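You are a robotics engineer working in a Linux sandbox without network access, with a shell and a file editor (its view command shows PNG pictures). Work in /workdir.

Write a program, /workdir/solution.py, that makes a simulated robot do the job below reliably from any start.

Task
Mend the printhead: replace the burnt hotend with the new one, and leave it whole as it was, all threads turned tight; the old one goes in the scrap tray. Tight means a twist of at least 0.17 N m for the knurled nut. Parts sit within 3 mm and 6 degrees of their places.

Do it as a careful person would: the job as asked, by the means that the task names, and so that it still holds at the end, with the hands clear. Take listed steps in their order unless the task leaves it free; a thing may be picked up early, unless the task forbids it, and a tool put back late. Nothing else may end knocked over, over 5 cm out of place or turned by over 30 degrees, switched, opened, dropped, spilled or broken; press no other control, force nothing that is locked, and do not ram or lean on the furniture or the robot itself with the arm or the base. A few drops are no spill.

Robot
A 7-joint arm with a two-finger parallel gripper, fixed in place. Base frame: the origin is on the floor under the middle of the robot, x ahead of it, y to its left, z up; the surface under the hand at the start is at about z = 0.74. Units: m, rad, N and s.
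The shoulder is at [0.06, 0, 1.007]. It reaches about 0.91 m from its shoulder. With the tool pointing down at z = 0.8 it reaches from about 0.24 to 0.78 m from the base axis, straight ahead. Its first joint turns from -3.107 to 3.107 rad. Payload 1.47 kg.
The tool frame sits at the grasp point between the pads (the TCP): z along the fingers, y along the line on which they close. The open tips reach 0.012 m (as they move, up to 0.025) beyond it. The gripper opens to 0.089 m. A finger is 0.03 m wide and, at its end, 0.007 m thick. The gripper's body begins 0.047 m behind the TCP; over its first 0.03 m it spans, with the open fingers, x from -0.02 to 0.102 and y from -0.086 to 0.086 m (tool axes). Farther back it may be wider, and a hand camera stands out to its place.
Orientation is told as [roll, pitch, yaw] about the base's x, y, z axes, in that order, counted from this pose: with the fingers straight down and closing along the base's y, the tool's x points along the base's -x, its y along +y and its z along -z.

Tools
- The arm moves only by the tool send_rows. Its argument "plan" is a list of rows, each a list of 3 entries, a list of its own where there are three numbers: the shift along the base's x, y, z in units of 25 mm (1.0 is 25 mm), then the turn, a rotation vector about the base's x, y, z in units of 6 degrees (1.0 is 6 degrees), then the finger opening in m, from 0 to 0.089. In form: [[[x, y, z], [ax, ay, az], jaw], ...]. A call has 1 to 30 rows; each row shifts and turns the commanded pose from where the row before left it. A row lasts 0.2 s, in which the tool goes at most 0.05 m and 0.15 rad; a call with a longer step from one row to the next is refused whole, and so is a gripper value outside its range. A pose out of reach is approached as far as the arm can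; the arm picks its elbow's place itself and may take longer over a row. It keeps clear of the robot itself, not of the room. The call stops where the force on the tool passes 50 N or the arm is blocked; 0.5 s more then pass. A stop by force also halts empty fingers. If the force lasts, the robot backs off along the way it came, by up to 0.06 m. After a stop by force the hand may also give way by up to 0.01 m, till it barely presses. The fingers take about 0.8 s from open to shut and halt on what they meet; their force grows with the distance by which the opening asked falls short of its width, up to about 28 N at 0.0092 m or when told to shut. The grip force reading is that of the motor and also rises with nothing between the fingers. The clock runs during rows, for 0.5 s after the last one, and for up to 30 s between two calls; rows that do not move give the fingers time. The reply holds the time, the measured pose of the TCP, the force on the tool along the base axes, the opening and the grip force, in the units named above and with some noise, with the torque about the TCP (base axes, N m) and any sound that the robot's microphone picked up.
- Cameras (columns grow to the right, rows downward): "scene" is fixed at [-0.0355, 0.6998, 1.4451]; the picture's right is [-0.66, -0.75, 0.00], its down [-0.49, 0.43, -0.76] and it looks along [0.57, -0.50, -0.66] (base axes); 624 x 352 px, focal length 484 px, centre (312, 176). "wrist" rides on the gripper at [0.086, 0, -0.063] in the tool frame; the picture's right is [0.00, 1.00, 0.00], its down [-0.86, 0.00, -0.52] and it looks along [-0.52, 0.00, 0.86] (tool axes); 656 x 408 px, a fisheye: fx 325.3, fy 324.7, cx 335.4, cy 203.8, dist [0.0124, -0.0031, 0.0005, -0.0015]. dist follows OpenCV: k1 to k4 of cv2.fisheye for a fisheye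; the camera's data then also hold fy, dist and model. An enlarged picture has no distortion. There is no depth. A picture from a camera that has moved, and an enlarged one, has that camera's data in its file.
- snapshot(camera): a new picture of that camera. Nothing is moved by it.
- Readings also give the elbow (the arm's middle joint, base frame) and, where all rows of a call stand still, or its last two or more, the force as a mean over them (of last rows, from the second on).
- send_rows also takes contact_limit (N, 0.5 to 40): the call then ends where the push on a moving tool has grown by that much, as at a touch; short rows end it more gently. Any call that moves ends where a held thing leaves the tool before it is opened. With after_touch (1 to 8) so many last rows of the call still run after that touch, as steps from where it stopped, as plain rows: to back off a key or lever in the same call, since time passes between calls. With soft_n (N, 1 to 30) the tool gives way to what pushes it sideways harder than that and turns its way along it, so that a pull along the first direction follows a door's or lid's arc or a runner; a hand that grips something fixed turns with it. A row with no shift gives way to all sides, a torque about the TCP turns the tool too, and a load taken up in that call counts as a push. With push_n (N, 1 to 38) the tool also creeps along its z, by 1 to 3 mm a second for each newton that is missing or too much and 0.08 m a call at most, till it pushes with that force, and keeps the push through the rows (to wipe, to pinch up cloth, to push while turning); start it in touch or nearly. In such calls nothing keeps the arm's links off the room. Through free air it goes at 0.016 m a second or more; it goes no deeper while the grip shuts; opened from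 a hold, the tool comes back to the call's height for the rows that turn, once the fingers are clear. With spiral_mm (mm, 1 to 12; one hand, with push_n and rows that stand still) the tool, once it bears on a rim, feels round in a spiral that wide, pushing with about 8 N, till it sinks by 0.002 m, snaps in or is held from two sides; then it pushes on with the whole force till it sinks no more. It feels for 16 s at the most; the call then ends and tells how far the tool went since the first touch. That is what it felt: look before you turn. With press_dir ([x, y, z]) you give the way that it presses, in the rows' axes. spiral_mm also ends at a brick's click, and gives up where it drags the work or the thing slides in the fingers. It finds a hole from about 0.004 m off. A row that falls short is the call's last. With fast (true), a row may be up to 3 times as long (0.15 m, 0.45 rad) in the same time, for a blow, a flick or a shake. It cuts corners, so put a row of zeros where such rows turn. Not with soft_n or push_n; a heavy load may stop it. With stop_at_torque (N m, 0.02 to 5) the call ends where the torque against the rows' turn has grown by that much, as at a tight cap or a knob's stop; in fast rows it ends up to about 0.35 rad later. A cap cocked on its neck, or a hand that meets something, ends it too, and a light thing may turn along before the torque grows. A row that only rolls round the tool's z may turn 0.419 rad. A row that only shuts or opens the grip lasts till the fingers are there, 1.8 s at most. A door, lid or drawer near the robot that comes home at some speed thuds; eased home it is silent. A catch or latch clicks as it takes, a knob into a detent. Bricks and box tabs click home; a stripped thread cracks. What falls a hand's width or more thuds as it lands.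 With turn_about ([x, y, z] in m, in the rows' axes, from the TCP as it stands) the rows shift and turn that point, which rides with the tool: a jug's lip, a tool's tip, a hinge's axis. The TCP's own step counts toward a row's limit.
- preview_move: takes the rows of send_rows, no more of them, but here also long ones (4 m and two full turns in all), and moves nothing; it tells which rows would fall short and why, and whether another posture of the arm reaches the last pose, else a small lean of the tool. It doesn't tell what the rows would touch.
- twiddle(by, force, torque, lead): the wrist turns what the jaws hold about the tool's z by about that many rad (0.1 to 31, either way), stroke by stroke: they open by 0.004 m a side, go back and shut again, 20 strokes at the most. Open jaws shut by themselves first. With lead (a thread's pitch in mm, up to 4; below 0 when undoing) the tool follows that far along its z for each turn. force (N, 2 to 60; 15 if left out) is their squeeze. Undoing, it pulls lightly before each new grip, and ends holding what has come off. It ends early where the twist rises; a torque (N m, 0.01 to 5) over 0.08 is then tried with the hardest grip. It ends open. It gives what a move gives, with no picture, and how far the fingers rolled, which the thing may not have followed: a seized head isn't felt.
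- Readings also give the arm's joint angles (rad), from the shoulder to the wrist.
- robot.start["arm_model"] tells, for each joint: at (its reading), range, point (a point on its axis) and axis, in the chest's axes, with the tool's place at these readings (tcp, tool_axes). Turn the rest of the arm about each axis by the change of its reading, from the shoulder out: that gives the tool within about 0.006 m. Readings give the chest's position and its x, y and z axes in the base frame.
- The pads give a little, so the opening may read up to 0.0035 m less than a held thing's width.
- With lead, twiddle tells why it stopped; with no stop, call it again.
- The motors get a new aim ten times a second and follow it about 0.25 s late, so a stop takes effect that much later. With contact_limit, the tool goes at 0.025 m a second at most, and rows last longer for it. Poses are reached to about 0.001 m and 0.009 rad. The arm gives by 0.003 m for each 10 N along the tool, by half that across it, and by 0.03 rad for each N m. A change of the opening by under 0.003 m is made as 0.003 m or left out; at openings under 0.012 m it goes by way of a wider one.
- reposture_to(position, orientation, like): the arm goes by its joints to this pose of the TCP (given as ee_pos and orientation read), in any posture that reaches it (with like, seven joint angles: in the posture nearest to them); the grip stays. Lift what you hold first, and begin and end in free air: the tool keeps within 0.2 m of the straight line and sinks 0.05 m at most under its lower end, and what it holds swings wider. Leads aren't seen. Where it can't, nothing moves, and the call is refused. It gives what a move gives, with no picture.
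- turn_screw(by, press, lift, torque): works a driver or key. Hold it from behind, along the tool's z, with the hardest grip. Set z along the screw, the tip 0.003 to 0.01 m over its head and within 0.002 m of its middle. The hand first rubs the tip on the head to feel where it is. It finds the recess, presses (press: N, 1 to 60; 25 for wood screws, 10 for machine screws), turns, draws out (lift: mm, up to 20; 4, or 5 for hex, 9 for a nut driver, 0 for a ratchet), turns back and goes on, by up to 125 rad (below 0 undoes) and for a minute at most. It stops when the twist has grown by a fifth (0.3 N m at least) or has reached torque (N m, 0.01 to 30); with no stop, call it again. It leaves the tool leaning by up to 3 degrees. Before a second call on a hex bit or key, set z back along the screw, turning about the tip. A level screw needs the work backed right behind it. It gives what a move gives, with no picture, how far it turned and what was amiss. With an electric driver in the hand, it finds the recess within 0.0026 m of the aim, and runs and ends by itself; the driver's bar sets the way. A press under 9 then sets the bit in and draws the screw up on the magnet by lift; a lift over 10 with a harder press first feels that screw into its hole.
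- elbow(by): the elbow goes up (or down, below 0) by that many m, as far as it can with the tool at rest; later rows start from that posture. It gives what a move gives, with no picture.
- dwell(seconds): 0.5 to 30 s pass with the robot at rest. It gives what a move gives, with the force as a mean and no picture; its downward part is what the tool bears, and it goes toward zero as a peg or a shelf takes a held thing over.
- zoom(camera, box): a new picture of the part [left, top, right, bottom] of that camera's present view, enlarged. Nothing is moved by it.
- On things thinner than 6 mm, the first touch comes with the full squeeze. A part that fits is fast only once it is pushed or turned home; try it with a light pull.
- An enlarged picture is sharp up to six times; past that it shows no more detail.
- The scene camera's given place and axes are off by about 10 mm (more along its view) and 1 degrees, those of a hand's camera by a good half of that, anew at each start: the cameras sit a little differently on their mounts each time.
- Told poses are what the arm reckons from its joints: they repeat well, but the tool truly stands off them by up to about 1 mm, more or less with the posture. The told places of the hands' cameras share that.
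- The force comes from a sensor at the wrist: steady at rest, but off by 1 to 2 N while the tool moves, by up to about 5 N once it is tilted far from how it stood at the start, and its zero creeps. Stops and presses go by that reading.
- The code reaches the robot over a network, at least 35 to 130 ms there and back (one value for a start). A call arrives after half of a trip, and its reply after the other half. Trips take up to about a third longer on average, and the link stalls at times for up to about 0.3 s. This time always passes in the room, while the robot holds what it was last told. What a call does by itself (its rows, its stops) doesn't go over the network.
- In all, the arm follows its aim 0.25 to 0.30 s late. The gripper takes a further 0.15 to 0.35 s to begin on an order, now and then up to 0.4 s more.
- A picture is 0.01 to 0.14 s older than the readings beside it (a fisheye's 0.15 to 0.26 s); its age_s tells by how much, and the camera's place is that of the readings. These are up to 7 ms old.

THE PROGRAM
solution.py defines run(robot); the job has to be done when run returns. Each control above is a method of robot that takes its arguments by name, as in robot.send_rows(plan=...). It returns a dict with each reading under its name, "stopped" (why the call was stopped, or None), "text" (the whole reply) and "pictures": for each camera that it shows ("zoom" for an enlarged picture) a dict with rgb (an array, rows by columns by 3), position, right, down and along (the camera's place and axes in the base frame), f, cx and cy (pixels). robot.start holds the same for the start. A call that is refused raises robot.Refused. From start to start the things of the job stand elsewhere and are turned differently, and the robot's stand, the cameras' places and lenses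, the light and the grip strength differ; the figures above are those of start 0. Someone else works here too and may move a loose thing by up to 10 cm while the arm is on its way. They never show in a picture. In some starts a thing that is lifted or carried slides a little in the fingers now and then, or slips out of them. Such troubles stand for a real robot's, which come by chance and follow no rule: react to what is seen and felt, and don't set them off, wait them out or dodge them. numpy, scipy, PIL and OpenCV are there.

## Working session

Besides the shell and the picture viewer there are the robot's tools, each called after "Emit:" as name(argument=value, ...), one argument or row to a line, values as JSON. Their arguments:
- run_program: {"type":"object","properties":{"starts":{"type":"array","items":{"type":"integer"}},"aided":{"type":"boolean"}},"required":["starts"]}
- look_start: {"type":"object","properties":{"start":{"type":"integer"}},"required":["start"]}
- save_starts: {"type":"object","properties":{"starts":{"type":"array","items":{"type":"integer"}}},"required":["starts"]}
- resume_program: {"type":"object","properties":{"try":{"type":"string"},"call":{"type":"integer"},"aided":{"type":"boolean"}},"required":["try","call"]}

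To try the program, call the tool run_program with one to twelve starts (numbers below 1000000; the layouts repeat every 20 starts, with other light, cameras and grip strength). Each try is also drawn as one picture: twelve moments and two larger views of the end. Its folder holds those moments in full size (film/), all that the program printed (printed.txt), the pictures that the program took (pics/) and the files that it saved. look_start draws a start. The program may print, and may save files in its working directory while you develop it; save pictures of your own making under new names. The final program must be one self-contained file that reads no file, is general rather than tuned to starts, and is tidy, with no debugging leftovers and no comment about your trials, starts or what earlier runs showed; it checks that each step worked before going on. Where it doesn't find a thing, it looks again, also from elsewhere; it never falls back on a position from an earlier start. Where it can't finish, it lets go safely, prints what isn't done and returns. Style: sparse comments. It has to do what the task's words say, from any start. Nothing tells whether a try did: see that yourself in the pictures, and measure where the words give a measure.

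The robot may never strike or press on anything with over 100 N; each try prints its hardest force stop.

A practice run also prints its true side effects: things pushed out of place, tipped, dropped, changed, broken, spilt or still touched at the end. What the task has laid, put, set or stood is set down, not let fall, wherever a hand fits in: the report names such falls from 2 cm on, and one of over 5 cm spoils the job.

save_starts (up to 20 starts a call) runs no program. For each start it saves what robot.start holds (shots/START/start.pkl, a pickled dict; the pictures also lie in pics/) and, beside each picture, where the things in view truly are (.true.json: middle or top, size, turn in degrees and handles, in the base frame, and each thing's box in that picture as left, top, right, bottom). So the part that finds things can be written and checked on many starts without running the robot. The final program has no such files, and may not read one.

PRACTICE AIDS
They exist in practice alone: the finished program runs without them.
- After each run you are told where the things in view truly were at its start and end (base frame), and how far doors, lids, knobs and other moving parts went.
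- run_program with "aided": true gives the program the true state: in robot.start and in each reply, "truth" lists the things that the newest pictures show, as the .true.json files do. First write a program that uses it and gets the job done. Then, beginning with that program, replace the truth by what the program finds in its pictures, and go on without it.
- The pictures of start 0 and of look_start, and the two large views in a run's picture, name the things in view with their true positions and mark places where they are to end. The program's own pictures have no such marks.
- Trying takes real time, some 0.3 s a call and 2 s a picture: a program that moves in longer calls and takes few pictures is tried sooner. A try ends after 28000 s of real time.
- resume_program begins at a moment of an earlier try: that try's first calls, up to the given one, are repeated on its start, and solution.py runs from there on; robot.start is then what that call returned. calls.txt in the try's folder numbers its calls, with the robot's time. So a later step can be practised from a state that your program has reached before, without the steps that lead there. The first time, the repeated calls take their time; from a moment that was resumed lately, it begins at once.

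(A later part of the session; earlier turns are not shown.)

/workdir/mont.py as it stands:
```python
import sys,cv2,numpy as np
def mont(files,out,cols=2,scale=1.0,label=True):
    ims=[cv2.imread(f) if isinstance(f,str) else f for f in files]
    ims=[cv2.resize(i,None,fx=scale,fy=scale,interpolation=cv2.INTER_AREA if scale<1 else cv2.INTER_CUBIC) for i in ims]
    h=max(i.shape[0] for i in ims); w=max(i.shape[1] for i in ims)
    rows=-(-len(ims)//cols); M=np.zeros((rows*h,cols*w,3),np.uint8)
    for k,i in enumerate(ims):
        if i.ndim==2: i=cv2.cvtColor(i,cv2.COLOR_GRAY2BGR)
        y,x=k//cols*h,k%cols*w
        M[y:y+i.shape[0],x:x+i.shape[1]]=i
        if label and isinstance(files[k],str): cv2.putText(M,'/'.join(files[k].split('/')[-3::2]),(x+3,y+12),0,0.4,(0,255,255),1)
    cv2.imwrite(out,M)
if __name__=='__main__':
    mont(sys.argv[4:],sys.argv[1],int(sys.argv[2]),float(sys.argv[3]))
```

Emit:
resume_program(
  try="005_start0",
  call=46,
  aided=false,
)

```text
start 0: the program ran to its end; ended at 550 s after 81 calls; force stops 0; side effects: none; picture: runs/006_start0/film.png
truly, at the start (base frame, m): new hotend middle [0.482, 0.379, 0.751], turned 98.0 degrees; purple clamp middle [0.465, 0.27, 0.774], turned -90.0 degrees; black fan middle [0.465, 0.27, 0.793], turned -90.0 degrees; grey fan cover middle [0.465, 0.27, 0.798], turned -90.0 degrees; knurled nut middle [0.465, 0.303, 0.813], turned -90.0 degrees; knurled nut middle [0.465, 0.237, 0.813], turned -90.0 degrees; burnt hotend middle [0.458, 0.27, 0.769], turned -90.0 degrees; scrap tray top [0.453, 0.48, 0.744], turned -84.0 degrees; leaflet middle [0.691, 0.235, 0.873], turned -88.0 degrees
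truly, at the end (base frame, m): new hotend middle [0.482, 0.379, 0.751], turned 98.0 degrees; purple clamp middle [0.46, 0.139, 0.756], turned -91.0 degrees; black fan middle [0.349, 0.36, 0.747], turned -90.0 degrees; grey fan cover middle [0.35, 0.261, 0.748], turned -90.0 degrees; knurled nut middle [0.35, 0.11, 0.747], turned 178.0 degrees; knurled nut middle [0.35, 0.17, 0.747], turned -54.0 degrees; burnt hotend middle [0.456, 0.136, 0.751], turned -90.0 degrees; scrap tray top [0.453, 0.48, 0.744], turned -84.0 degrees; leaflet middle [0.691, 0.235, 0.873], turned -88.0 degrees; scrap tray middle [0.453, 0.48, 0.753], turned -84.0 degrees
-0.785 stop None
  fine t 524.6 [0.4648, 0.2694, 0.7964] [-0.002, 0.0, -1.569] F [0.1, 0.2, 0.0] [-0.03, 0.03, 0.0] w 0.0621 0.1 j7 -0.785 stop None
  fine t 525.5 [0.4651, 0.2708, 0.7978] [0.005, 0.002, -1.576] F [0.6, 0.1, 0.2] [-0.01, 0.08, 0.0] w 0.0621 0.1 j7 -0.775 stop None
  fine t 526.3 [0.4646, 0.2698, 0.7965] [0.003, 0.002, -1.574] F [0.3, 0.2, 0.1] [-0.03, 0.05, 0.0] w 0.0621 0.0 j7 -0.777 stop None
grip 0 t 528.1 [0.4627, 0.2704, 0.7966] [-0.004, -0.007, -1.566] F [-3.9, 0.2, 1.7] [-0.02, 0.11, -0.05] w 0.0529 27.7 j7 -0.782 stop None
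    | ['mean force: [-2.78, 0.19, 1.38]']
go [0.465 0.27  0.865] None t 533.6 [0.4647, 0.2696, 0.8655] [0.0, 0.0, -1.566] F [0.1, 0.5, -0.5] [-0.07, 0.02, -0.01] w 0.0529 26.7 j7 -0.876 stop None
go [0.46  0.14  0.865] -1.5707963267948966 t 535.2 [0.4596, 0.1396, 0.8651] [0.0, 0.0, -1.566] F [-0.1, 0.3, -1.1] [-0.04, 0.01, -0.01] w 0.0529 27.3 j7 -1.243 stop None
go [0.46  0.14  0.787] None t 536.3 [0.4597, 0.1397, 0.7876] [0.0, 0.0, -1.566] F [0.1, 0.3, -0.8] [-0.04, 0.02, 0.0] w 0.0529 27.3 j7 -1.124 stop None
go [0.46  0.14  0.774] None t 539.4 [0.46, 0.1395, 0.7787] [0.0, 0.0, -1.566] F [0.2, 0.3, 0.6] [-0.03, 0.06, 0.0] w 0.0529 27.6 j7 -1.108 stop stopped in row 13: the force on the tool changed by as much as was asked; the commanded pose now lies on the row's line, as far along as the tool got
    | ["stopped in row 13: the force on the tool changed by as much as was asked; the commanded pose now lies on the row's line, as far along as the tool got"]
grip 0.062 t 540.7 [0.46, 0.1395, 0.7787] [0.0, 0.0, -1.566] F [0.3, 0.3, 0.3] [-0.03, 0.05, 0.0] w 0.0621 0.0 j7 -1.108 stop None
    | ['mean force: [0.36, 0.29, 0.31]']
go [0.46  0.14  0.809] None t 542.2 [0.4592, 0.1403, 0.8091] [0.0, 0.0, -1.566] F [0.0, 0.3, 0.2] [-0.04, 0.01, -0.01] w 0.0621 0.1 j7 -1.162 stop None
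go [0.46 0.14 0.87] None t 543.5 [0.4598, 0.1401, 0.8704] [0.002, 0.0, -1.566] F [0.1, 0.1, 0.3] [-0.01, 0.02, 0.0] w 0.034 0.1 j7 -1.246 stop None
go [0.465 0.27  0.87 ] -1.5707963267948966 t 545.0 [0.4652, 0.2699, 0.87] [-0.002, -0.002, -1.58] F [0.6, 0.0, 0.6] [0.02, 0.09, 0.0] w 0.034 0.0 j7 -0.867 stop None
go [0.465 0.27  0.87 ] -3.141592653589793 t 548.2 [0.4645, 0.2704, 0.8697] [-0.002, 0.0, 3.138] F [-0.2, 0.5, 0.3] [-0.06, -0.03, -0.01] w 0.034 0.0 j7 0.66 stop None
go [0.465 0.27  0.83 ] -3.141592653589793 t 549.5 [0.4652, 0.2716, 0.8347] [-0.009, 0.003, -3.138] F [-2.4, -0.6, 9.8] [0.21, 0.05, 0.03] w 0.034 0.4 j7 0.679 stop None
```

```bash
cd /workdir; ls runs; sed 's/stopped in row.*/CONTACT/; s/F \[/F[/; s/, /,/g' runs/006*/printed.txt | grep -v "mean force\|CONTACT.*\]$\|^    | \[\"CONT" | cut -c1-170; ls runs/006*/; tail -3 runs/006*/calls.txt
```

```text
002_start0
003_start0
004_start0
005_start0
006_start0
go [0.35  0.17  0.885] -1.5707963267948966 t 274.1 [0.3497,0.1701,0.8854] [0.0,0.002,-1.569] F[0.4,0.2,-0.3] [-0.02,0.07,0.0] w 0.0248 27.7 j7 -1.18 stop None
go [0.35  0.17  0.774] None t 275.4 [0.3501,0.1704,0.7746] [0.002,0.002,-1.571] F[0.0,0.0,-0.3] [0.0,0.01,0.01] w 0.0248 28.2 j7 -1.058 stop None
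go [0.35  0.17  0.761] None t 277.8 [0.3501,0.1706,0.7686] [0.002,0.002,-1.569] F[0.1,0.1,0.6] [-0.01,0.04,0.01] w 0.0248 27.9 j7 -1.038 stop CONTACT
grip 0.04 t 279.1 [0.3501,0.1706,0.7686] [0.002,0.002,-1.578] F[0.3,0.3,0.2] [-0.04,0.06,0.01] w 0.0396 0.0 j7 -1.03 stop None
go [0.35  0.17  0.796] None t 280.4 [0.3493,0.1699,0.796] [0.002,0.002,-1.578] F[0.0,0.3,0.0] [-0.03,0.01,0.0] w 0.0396 0.1 j7 -1.098 stop None
go [0.35 0.17 0.88] None t 281.8 [0.3494,0.1702,0.8803] [0.003,0.003,-1.578] F[0.1,0.3,0.3] [-0.03,0.03,0.01] w 0.0396 0.1 j7 -1.168 stop None
go [0.465 0.303 0.88 ] -3.141592653589793 t 284.9 [0.4651,0.3029,0.8796] [0.002,-0.005,3.129] F[0.1,0.3,-0.1] [-0.03,0.02,0.01] w 0.0396 0.0 j7 0.761 stop None
go [0.465 0.303 0.833] -3.141592653589793 t 286.5 [0.4648,0.3031,0.8321] [0.002,-0.005,3.133] F[0.3,0.1,0.3] [0.0,0.05,0.01] w 0.0396 0.1 j7 0.798 stop None
  fine t 287.4 [0.465,0.3028,0.8337] [0.0,0.007,-3.142] F[-0.2,0.2,0.2] [-0.03,-0.01,0.01] w 0.0396 0.1 j7 0.796 stop None
  fine t 288.3 [0.4653,0.3031,0.8328] [-0.006,0.0,3.142] F[-0.1,0.2,0.2] [-0.02,-0.01,0.01] w 0.0396 0.1 j7 0.785 stop None
  fine t 289.2 [0.4652,0.3031,0.8327] [0.002,-0.005,3.141] F[0.2,0.1,0.1] [-0.01,0.04,0.01] w 0.0396 0.0 j7 0.789 stop None
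twiddle {'by': -31,'force': 20,'torque': 0.6,'lead': -1.0} t 355.9 [0.465,0.3033,0.8353] [-0.017,-0.002,0.869] F[0.0,0.2,0.1] [-0.03,0.01,0.0] w 0.0381 0.1 j7 -2.986 stop
twiddle {'by': -31,'force': 20,'torque': 0.6,'lead': -1.0} t 430.7 [0.4651,0.303,0.8379] [-0.002,-0.003,0.873] F[0.0,0.2,0.1] [-0.03,0.0,0.0] w 0.0381 0.0 j7 -3.061 stop 
twiddle {'by': -31,'force': 20,'torque': 0.6,'lead': -1.0} t 462.0 [0.4647,0.3027,0.8438] [0.004,0.0,0.867] F[0.1,0.2,-0.3] [-0.02,0.02,0.0] w 0.0248 27.5 j7 -3.063 stop 
    | ['fingers rolled: -6.283','strokes: 3','stopped: it has come off its thread and is still held']
go [0.4647 0.3027 0.8738] None t 464.1 [0.4643,0.3027,0.8743] [0.004,0.0,0.867] F[0.1,0.1,-0.2] [-0.02,0.03,0.0] w 0.0248 27.6 j7 -3.058 stop None
go [0.4647 0.3027 0.8738] -1.5707963267948966 t 468.4 [0.4648,0.303,0.8741] [0.002,0.003,-1.564] F[0.1,0.1,-0.2] [-0.01,0.03,0.0] w 0.0248 28.2 j7 -0.791 stop None
go [0.35   0.11   0.8738] -1.5707963267948966 t 470.4 [0.3494,0.1104,0.8739] [-0.003,-0.002,-1.569] F[-0.3,0.3,-0.4] [-0.03,-0.03,0.0] w 0.0248 28.3 j7 -1.395 stop None
go [0.35  0.11  0.774] None t 471.7 [0.3498,0.1106,0.7745] [-0.003,-0.003,-1.569] F[0.3,0.2,-0.5] [-0.03,0.05,0.0] w 0.0248 27.9 j7 -1.288 stop None
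go [0.35  0.11  0.761] None t 474.5 [0.3503,0.1103,0.7664] [-0.002,-0.001,-1.568] F[0.3,0.5,0.2] [-0.05,0.02,0.01] w 0.0248 27.4 j7 -1.265 stop CONTACT
grip 0.04 t 475.7 [0.3502,0.1103,0.7664] [-0.003,-0.001,-1.568] F[0.2,0.3,0.2] [-0.04,0.04,0.0] w 0.0399 0.0 j7 -1.265 stop None
go [0.35  0.11  0.796] None t 477.0 [0.3501,0.1101,0.796] [-0.002,-0.002,-1.569] F[-0.1,0.3,0.3] [-0.04,0.0,-0.01] w 0.0399 0.0 j7 -1.337 stop None
go [0.35 0.11 0.88] None t 478.3 [0.3494,0.1104,0.8805] [0.001,-0.002,-1.567] F[0.1,0.2,0.4] [-0.02,0.02,0.0] w 0.0621 0.2 j7 -1.388 stop None
go [0.465 0.27  0.88 ] -1.5707963267948966 t 479.9 [0.4651,0.2704,0.8798] [-0.003,0.0,-1.571] F[0.1,0.6,0.1] [-0.09,0.02,0.0] w 0.0621 0.2 j7 -0.883 stop None
go [0.465 0.27  0.816] -1.5707963267948966 t 482.2 [0.4645,0.2706,0.816] [-0.001,0.002,-1.569] F[0.0,0.3,0.3] [-0.05,0.0,0.0] w 0.0621 0.0 j7 -0.806 stop None
  fine t 483.0 [0.4655,0.2696,0.8161] [0.0,0.001,-1.569] F[0.0,0.5,0.0] [-0.07,0.0,0.0] w 0.0621 0.0 j7 -0.808 stop None
  fine t 483.9 [0.4654,0.2698,0.816] [0.0,0.001,-1.569] F[0.1,0.5,0.1] [-0.07,0.02,0.0] w 0.0621 0.2 j7 -0.808 stop None
  fine t 484.8 [0.4644,0.2706,0.816] [0.0,0.001,-1.569] F[0.2,0.4,0.2] [-0.06,0.03,0.0] w 0.0621 0.0 j7 -0.806 stop None
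grip 0 t 486.8 [0.4644,0.2696,0.8161] [0.003,-0.002,-1.574] F[0.3,0.0,0.1] [-0.04,0.05,0.01] w 0.0461 27.7 j7 -0.798 stop None
go [0.465 0.27  0.85 ] None t 490.0 [0.464,0.27,0.8495] [0.003,-0.002,-1.574] F[0.3,0.2,-0.4] [-0.03,0.06,-0.01] w 0.0461 28.1 j7 -0.841 stop None
go [0.35 0.26 0.85] -1.5707963267948966 t 491.5 [0.3494,0.2602,0.8502] [0.005,-0.002,-1.574] F[-0.3,0.0,0.1] [0.02,-0.03,-0.01] w 0.0461 27.9 j7 -0.901 stop None
go [0.35  0.26  0.774] None t 492.6 [0.3494,0.2606,0.7737] [0.003,-0.003,-1.574] F[0.4,-0.1,-0.4] [0.01,0.06,0.0] w 0.0461 27.8 j7 -0.677 stop None
go [0.35  0.26  0.761] None t 495.4 [0.3498,0.2603,0.7662] [0.003,-0.002,-1.574] F[0.3,0.3,0.8] [0.0,0.05,-0.01] w 0.0461 27.6 j7 -0.653 stop CONTACT
grip 0.062 t 496.7 [0.3498,0.2603,0.7661] [0.003,-0.002,-1.574] F[0.2,0.1,0.5] [-0.02,0.04,0.0] w 0.0615 0.0 j7 -0.653 stop None
go [0.35  0.26  0.796] None t 498.0 [0.3495,0.2596,0.7957] [0.003,-0.002,-1.574] F[0.1,0.3,0.4] [-0.04,0.03,-0.01] w 0.0615 0.0 j7 -0.764 stop None
go [0.35 0.26 0.87] None t 499.2 [0.3497,0.26,0.8699] [0.005,0.0,-1.574] F[0.1,0.4,0.2] [-0.06,0.02,-0.01] w 0.0556 0.1 j7 -0.935 stop None
go [0.465 0.27  0.87 ] -1.5707963267948966 t 500.5 [0.4656,0.2694,0.8696] [-0.002,-0.002,-1.572] F[0.3,0.3,0.3] [-0.04,0.04,-0.01] w 0.0556 0.1 j7 -0.867 stop None
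go [0.465 0.27  0.816] -1.5707963267948966 t 502.5 [0.4645,0.2705,0.8155] [0.0,-0.002,-1.572] F[0.1,0.2,0.4] [-0.03,0.02,0.0] w 0.0556 0.1 j7 -0.796 stop None
  fine t 503.4 [0.4653,0.2696,0.8165] [0.0,-0.002,-1.574] F[0.1,0.2,0.3] [-0.03,0.03,-0.01] w 0.0556 0.1 j7 -0.798 stop None
  fine t 504.3 [0.4654,0.2703,0.8155] [-0.002,0.002,-1.569] F[0.4,0.2,0.2] [0.0,0.06,-0.01] w 0.0556 0.1 j7 -0.806 stop None
  fine t 505.1 [0.4646,0.2689,0.8165] [-0.002,0.0,-1.569] F[-0.2,0.2,0.4] [-0.02,-0.02,0.0] w 0.0556 0.1 j7 -0.806 stop None
grip 0 t 507.2 [0.4646,0.2688,0.8165] [-0.002,0.0,-1.569] F[-0.2,0.1,0.5] [-0.01,-0.02,-0.01] w 0.0399 27.4 j7 -0.806 stop None
go [0.465 0.27  0.85 ] None t 510.4 [0.4645,0.2694,0.8501] [-0.002,0.0,-1.569] F[0.1,0.2,-0.2] [-0.02,0.03,-0.01] w 0.0399 27.1 j7 -0.85 stop None
go [0.35 0.36 0.85] -1.5707963267948966 t 512.0 [0.3489,0.3586,0.8496] [-0.002,0.0,-1.571] F[-0.1,0.0,-0.1] [-0.01,-0.01,0.0] w 0.0399 28.1 j7 -0.562 stop None
go [0.35  0.36  0.778] None t 513.1 [0.3487,0.3596,0.7781] [-0.002,0.0,-1.569] F[0.1,0.0,0.1] [0.01,0.01,0.0] w 0.0399 27.7 j7 -0.424 stop None
go [0.35  0.36  0.765] None t 515.9 [0.3491,0.3591,0.7704] [-0.002,0.0,-1.569] F[0.0,0.2,0.5] [-0.01,0.0,-0.01] w 0.0399 28.2 j7 -0.41 stop CONTACT
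grip 0.056 t 517.3 [0.3491,0.3591,0.7704] [-0.002,0.0,-1.569] F[0.0,0.1,0.3] [-0.01,0.0,-0.01] w 0.0559 0.0 j7 -0.41 stop None
go [0.35 0.36 0.8 ] None t 518.6 [0.3498,0.3603,0.8] [-0.002,0.002,-1.569] F[0.2,0.0,0.0] [0.0,0.04,-0.01] w 0.0559 0.1 j7 -0.466 stop None
go [0.35 0.36 0.87] None t 519.8 [0.3496,0.3601,0.8699] [0.0,0.002,-1.569] F[0.4,0.3,0.1] [-0.05,0.05,-0.02] w 0.0621 0.1 j7 -0.592 stop None
go [0.465 0.27  0.87 ] -1.5707963267948966 t 521.3 [0.4651,0.2708,0.8702] [-0.003,0.002,-1.569] F[0.1,0.6,0.1] [-0.08,0.03,-0.01] w 0.0621 0.0 j7 -0.878 stop None
go [0.465 0.27  0.797] -1.5707963267948966 t 523.7 [0.4656,0.2702,0.7976] [-0.002,0.0,-1.569] F[0.1,0.3,-0.1] [-0.04,0.03,0.0] w 0.0621 0.1 j7 -0.785 stop None
  fine t 524.6 [0.4648,0.2694,0.7964] [-0.002,0.0,-1.569] F[0.1,0.2,0.0] [-0.03,0.03,0.0] w 0.0621 0.1 j7 -0.785 stop None
  fine t 525.5 [0.4651,0.2708,0.7978] [0.005,0.002,-1.576] F[0.6,0.1,0.2] [-0.01,0.08,0.0] w 0.0621 0.1 j7 -0.775 stop None
  fine t 526.3 [0.4646,0.2698,0.7965] [0.003,0.002,-1.574] F[0.3,0.2,0.1] [-0.03,0.05,0.0] w 0.0621 0.0 j7 -0.777 stop None
grip 0 t 528.1 [0.4627,0.2704,0.7966] [-0.004,-0.007,-1.566] F[-3.9,0.2,1.7] [-0.02,0.11,-0.05] w 0.0529 27.7 j7 -0.782 stop None
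go [0.465 0.27  0.865] None t 533.6 [0.4647,0.2696,0.8655] [0.0,0.0,-1.566] F[0.1,0.5,-0.5] [-0.07,0.02,-0.01] w 0.0529 26.7 j7 -0.876 stop None
go [0.46  0.14  0.865] -1.5707963267948966 t 535.2 [0.4596,0.1396,0.8651] [0.0,0.0,-1.566] F[-0.1,0.3,-1.1] [-0.04,0.01,-0.01] w 0.0529 27.3 j7 -1.243 stop None
go [0.46  0.14  0.787] None t 536.3 [0.4597,0.1397,0.7876] [0.0,0.0,-1.566] F[0.1,0.3,-0.8] [-0.04,0.02,0.0] w 0.0529 27.3 j7 -1.124 stop None
go [0.46  0.14  0.774] None t 539.4 [0.46,0.1395,0.7787] [0.0,0.0,-1.566] F[0.2,0.3,0.6] [-0.03,0.06,0.0] w 0.0529 27.6 j7 -1.108 stop CONTACT
grip 0.062 t 540.7 [0.46,0.1395,0.7787] [0.0,0.0,-1.566] F[0.3,0.3,0.3] [-0.03,0.05,0.0] w 0.0621 0.0 j7 -1.108 stop None
go [0.46  0.14  0.809] None t 542.2 [0.4592,0.1403,0.8091] [0.0,0.0,-1.566] F[0.0,0.3,0.2] [-0.04,0.01,-0.01] w 0.0621 0.1 j7 -1.162 stop None
go [0.46 0.14 0.87] None t 543.5 [0.4598,0.1401,0.8704] [0.002,0.0,-1.566] F[0.1,0.1,0.3] [-0.01,0.02,0.0] w 0.034 0.1 j7 -1.246 stop None
go [0.465 0.27  0.87 ] -1.5707963267948966 t 545.0 [0.4652,0.2699,0.87] [-0.002,-0.002,-1.58] F[0.6,0.0,0.6] [0.02,0.09,0.0] w 0.034 0.0 j7 -0.867 stop None
go [0.465 0.27  0.87 ] -3.141592653589793 t 548.2 [0.4645,0.2704,0.8697] [-0.002,0.0,3.138] F[-0.2,0.5,0.3] [-0.06,-0.03,-0.01] w 0.034 0.0 j7 0.66 stop None
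go [0.465 0.27  0.83 ] -3.141592653589793 t 549.5 [0.4652,0.2716,0.8347] [-0.009,0.003,-3.138] F[-2.4,-0.6,9.8] [0.21,0.05,0.03] w 0.034 0.4 j7 0.679 stop None
calls.txt
clamp_held0.pkl
clamp_held0.png
clamp_held1.pkl
clamp_held1.png
clamp_mat.pkl
clamp_mat.png
clamp_on.pkl
clamp_on.png
cover_held0.pkl
cover_held0.png
cover_held1.pkl
cover_held1.png
cover_mat.pkl
cover_mat.png
cover_on.pkl
cover_on.png
fan_held0.pkl
fan_held0.png
fan_held1.pkl
fan_held1.png
fan_mat.pkl
fan_mat.png
fan_on.pkl
fan_on.png
film
film.png
hot_on_back.pkl
hot_on_back.png
hot_on_back2.pkl
hot_on_back2.png
hot_on_side.pkl
hot_on_side.png
nut_mat.pkl
nut_mat.png
pics
printed.txt
scene.pkl
scene.png
solution.py
125 549.5 s send_rows
126 549.6 s zoom
127 549.8 s zoom
```

```bash
cd /workdir; R=runs/006_start0; python3 mont.py /tmp/a.png 3 0.9 $R/{cover_on,fan_on,clamp_on,clamp_held0,clamp_held1,hot_on_side}.png;  python3 mont.py /tmp/b.png 3 0.9 $R/{hot_on_back,hot_on_back2,scene,cover_held1,fan_held1,fan_mat}.png
```

```text
(no output)
```

View /tmp/a.png

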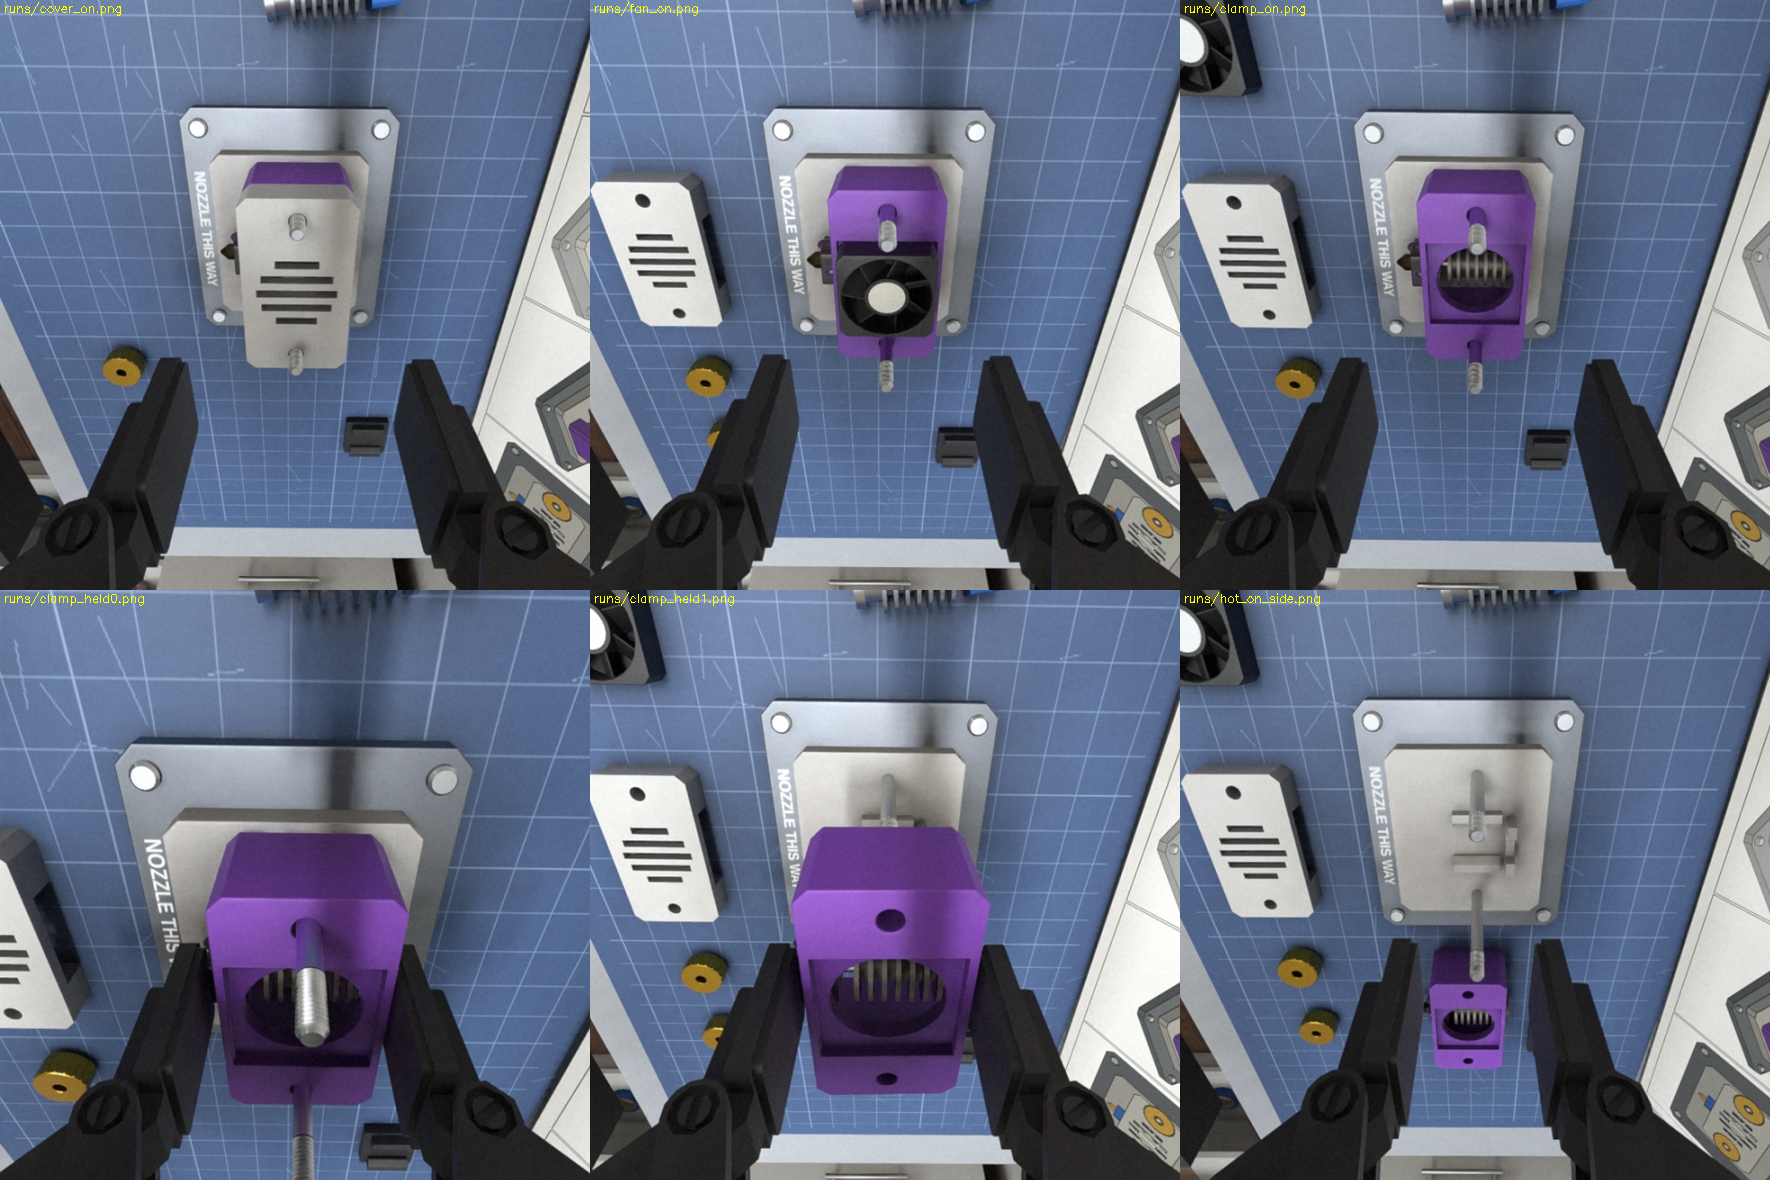

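View /tmp/b.png

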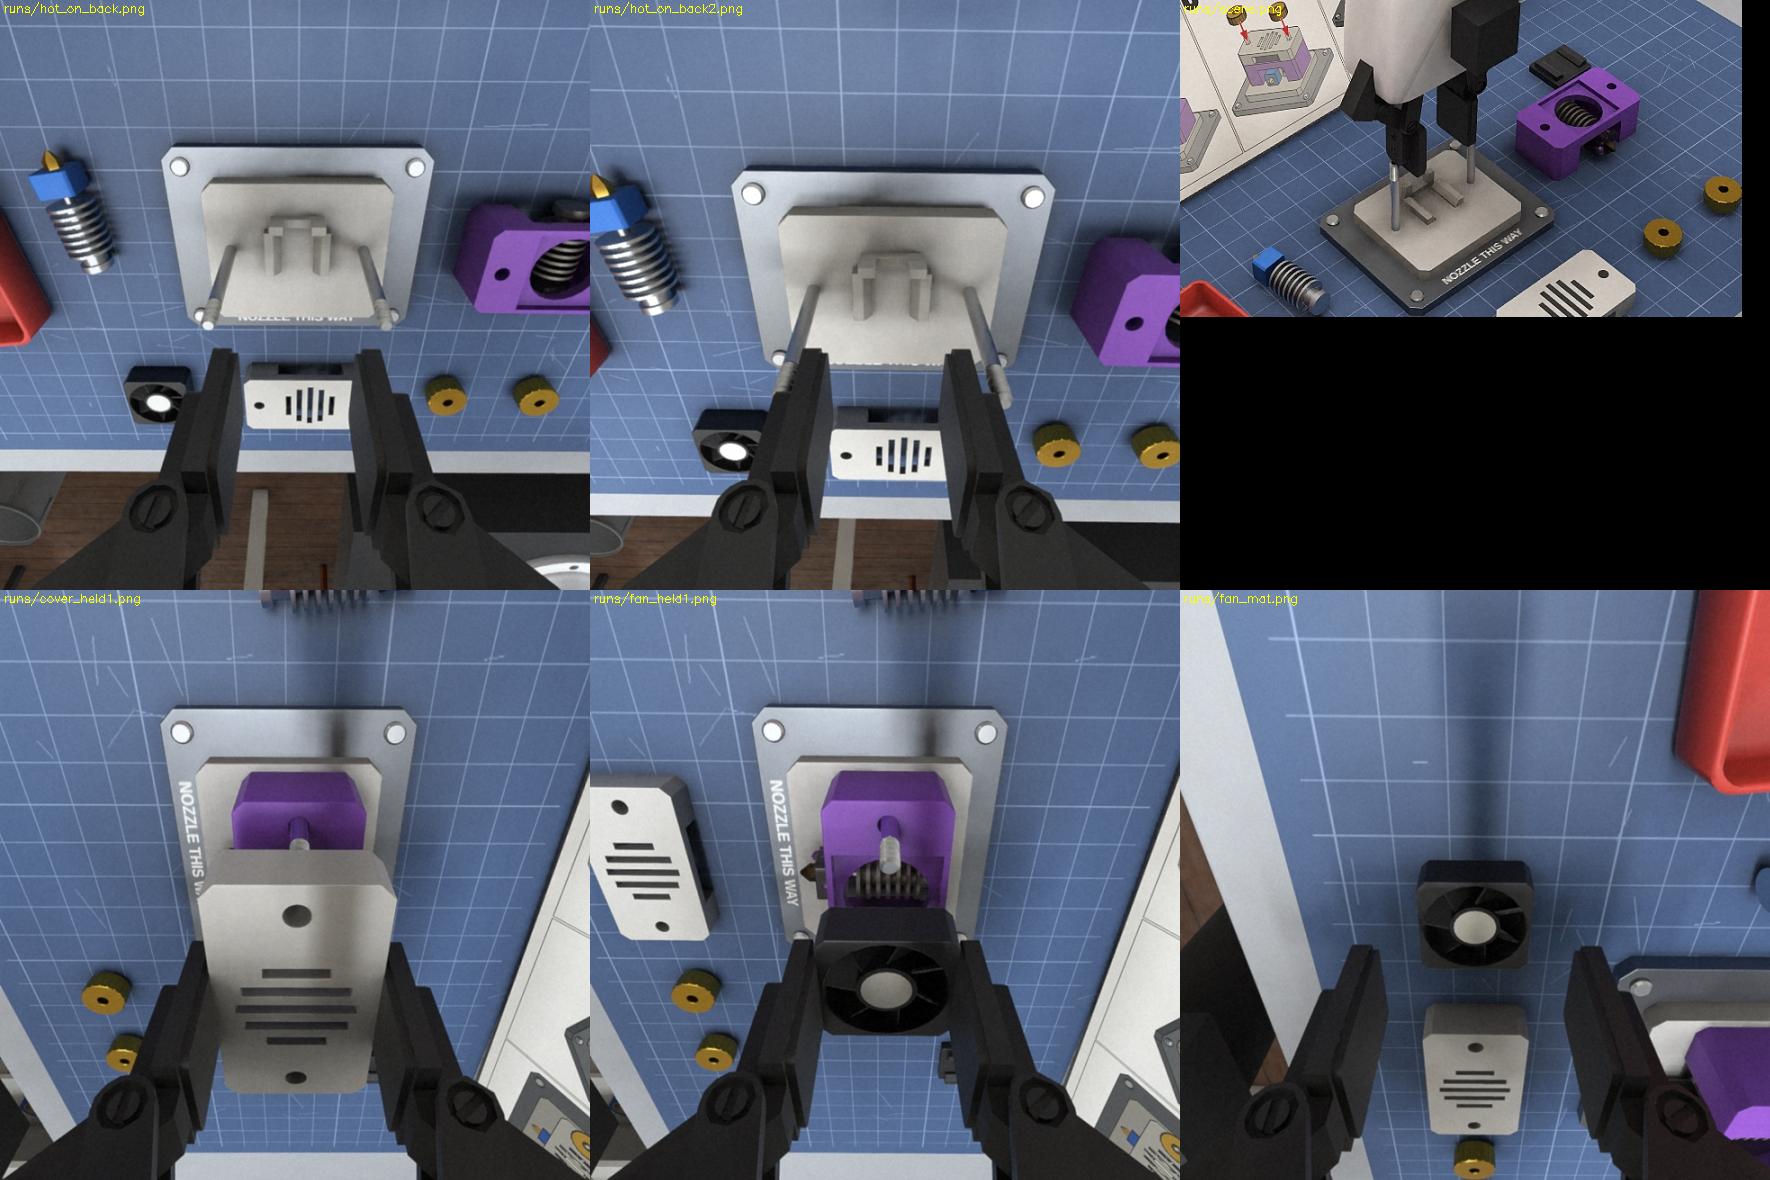

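View /tmp/m_wrist0.png

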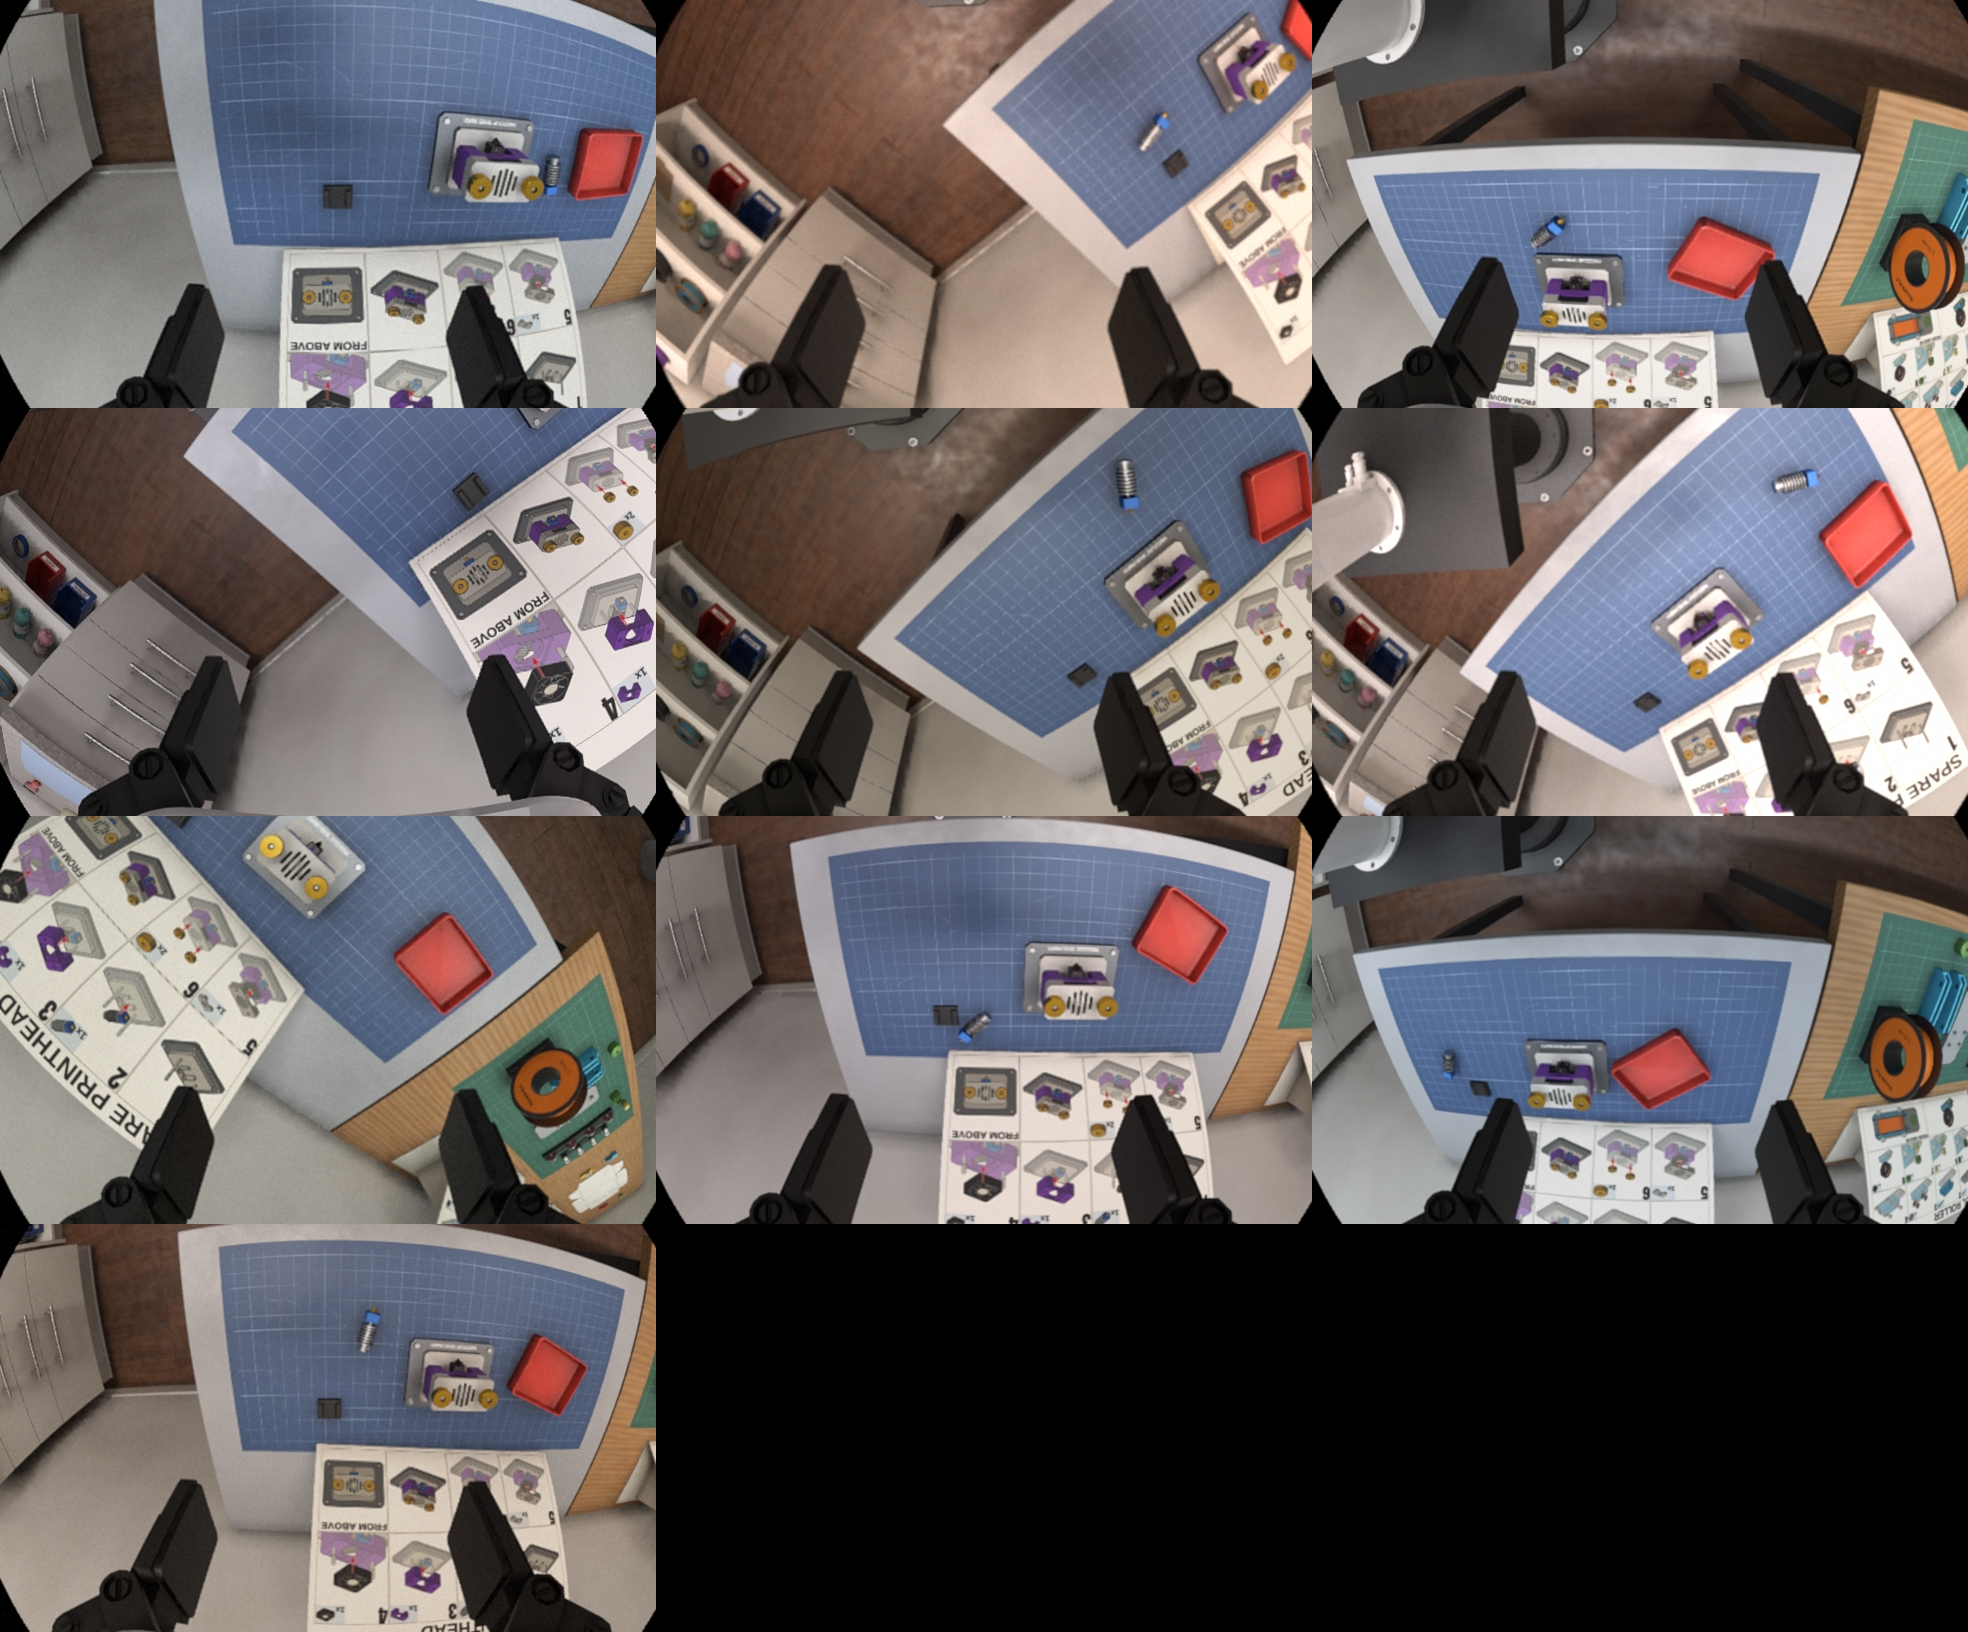

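```bash
cd /workdir
python3 -c "
import pickle,numpy as np
np.set_printoptions(precision=4,suppress=True)
from scipy.spatial.transform import Rotation as Rot
for s in range(0,20,2):
    d=pickle.load(open(f'shots/{s}/start.pkl','rb')); w=d['pictures']['wrist']
    R=Rot.from_euler('xyz',d['orientation']).as_matrix()@np.diag([-1,1,-1.])
    print(s,R.T@(w['position']-d['ee_pos']),R.T@w['along'],R.T@w['right'],w['f'],w['fy'],w['cx'],w['cy'],w['dist'],w['rgb'].shape,d['pictures']['scene']['f'])
"
```

```text
0 [ 0.0856 -0.0015 -0.0629] [-0.5168 -0.0003  0.8561] [-0.0004  1.      0.0001] 325.3 324.7 335.4 203.8 [ 0.0124 -0.0031  0.0005 -0.0015] (408, 656, 3) 483.6
2 [ 0.0867  0.0014 -0.0629] [-0.5171  0.0004  0.856 ] [-0.0006  1.     -0.0009] 325.3 324.7 335.4 203.8 [ 0.0124 -0.0031  0.0005 -0.0015] (408, 656, 3) 483.6
4 [ 0.0861  0.0016 -0.0626] [-0.5171  0.0004  0.856 ] [0.0008 1.     0.0001] 325.3 324.7 335.4 203.8 [ 0.0124 -0.0031  0.0005 -0.0015] (408, 656, 3) 483.6
6 [ 0.087  -0.0006 -0.0628] [-0.5178  0.0001  0.8555] [0.001  1.     0.0004] 325.3 324.7 335.4 203.8 [ 0.0124 -0.0031  0.0005 -0.0015] (408, 656, 3) 483.6
8 [ 0.0846  0.0002 -0.0628] [-0.5162  0.0002  0.8565] [0.0006 1.     0.0001] 325.3 324.7 335.4 203.8 [ 0.0124 -0.0031  0.0005 -0.0015] (408, 656, 3) 483.6
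10 [ 0.0857 -0.001  -0.0629] [-0.5168 -0.0018  0.8561] [0.0012 1.     0.0029] 325.3 324.7 335.4 203.8 [ 0.0124 -0.0031  0.0005 -0.0015] (408, 656, 3) 483.6
12 [ 0.0858 -0.0019 -0.063 ] [-0.5158  0.      0.8567] [0.001  1.     0.0005] 325.3 324.7 335.4 203.8 [ 0.0124 -0.0031  0.0005 -0.0015] (408, 656, 3) 483.6
14 [ 0.0871 -0.0007 -0.0631] [-0.5181 -0.0004  0.8553] [-0.0006  1.      0.0001] 325.3 324.7 335.4 203.8 [ 0.0124 -0.0031  0.0005 -0.0015] (408, 656, 3) 437.8
16 [ 0.0867  0.0006 -0.0634] [-0.5178  0.002   0.8555] [ 0.0021  1.     -0.001 ] 325.3 324.7 335.4 203.8 [ 0.0124 -0.0031  0.0005 -0.0015] (408, 656, 3) 473.7
18 [ 0.0878 -0.     -0.0628] [-0.5168 -0.001   0.8561] [-0.0015  1.      0.0003] 325.3 324.7 335.4 203.8 [ 0.0124 -0.0031  0.0005 -0.0015] (408, 656, 3) 483.6
```

```bash
cd /workdir; python3 -c "
import pickle,numpy as np
np.set_printoptions(precision=4,suppress=True)
from scipy.spatial.transform import Rotation as Rot
for n,p,o in [('cover_on',[0.4651,0.2704,0.8798],[-0.003,0.0,-1.571]),('hot_on_back',[0.4645,0.2704,0.8697],[-0.002,0.0,3.138]),('hot_on_side',[0.4652,0.2699,0.87],[-0.002,-0.002,-1.58]),('fan_mat',[0.3498,0.3603,0.8],[-0.002,0.002,-1.569]),('clamp_mat',[0.4592,0.1403,0.8091],[0.0,0.0,-1.566])]:
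    d=pickle.load(open(f'runs/006_start0/{n}.pkl','rb')); w=d['pictures']['zoom']
    R=Rot.from_euler('xyz',o).as_matrix()@np.diag([-1,1,-1.])
    print(n,R.T@(w['position']-p),R.T@w['along'],R.T@w['right'],w['f'],w['cx'],w['cy'],w['rgb'].shape)
print(d.keys(), w.keys())
"; cat runs/006_start0/pics/*zoom.json | head -c 400
```

```text
cover_on [ 0.0848  0.0002 -0.063 ] [-0.5163  0.002   0.8564] [ 0.0019  1.     -0.0012] 442.9 328.7 302.6 (656, 656, 3)
hot_on_back [ 0.0869  0.0015 -0.0628] [-0.5173  0.0021  0.8558] [ 0.0022  1.     -0.0012] 442.9 328.7 302.6 (656, 656, 3)
hot_on_side [ 0.0854 -0.0002 -0.0627] [-0.517   0.0012  0.856 ] [0.0028 1.     0.0003] 442.9 328.7 302.6 (656, 656, 3)
fan_mat [ 0.085   0.0004 -0.0628] [-0.5184 -0.0005  0.8552] [-0.0002  1.      0.0005] 442.9 328.7 302.6 (656, 656, 3)
clamp_mat [ 0.0851  0.001  -0.0629] [-0.5173  0.      0.8558] [0.0004 1.     0.0003] 442.9 328.7 302.6 (656, 656, 3)
dict_keys(['stopped', 'text', '1.36 times; it has an f, cx and cy of its own', 'pictures']) dict_keys(['position', 'right', 'down', 'along', 'f', 'cx', 'cy', 'age_s', 'rgb'])
{"position": [0.4654, 0.3221, 0.9475], "right": [1.0, 0.0094, -0.0056], "down": [0.0109, -0.8531, 0.5215], "along": [0.0002, -0.5216, -0.8532], "f": 685.2, "cx": 328.9, "cy": 270.6, "age_s": 0.22}{"position": [0.3508, 0.2546, 0.8591], "right": [1.0, -0.0074, 0.0005], "down": [-0.0066, -0.8569, 0.5155], "along": [-0.0033, -0.5155, -0.8569], "f": 442.9, "cx": 328.7, "cy": 302.6, "age_s": 0.195}{"pos
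```

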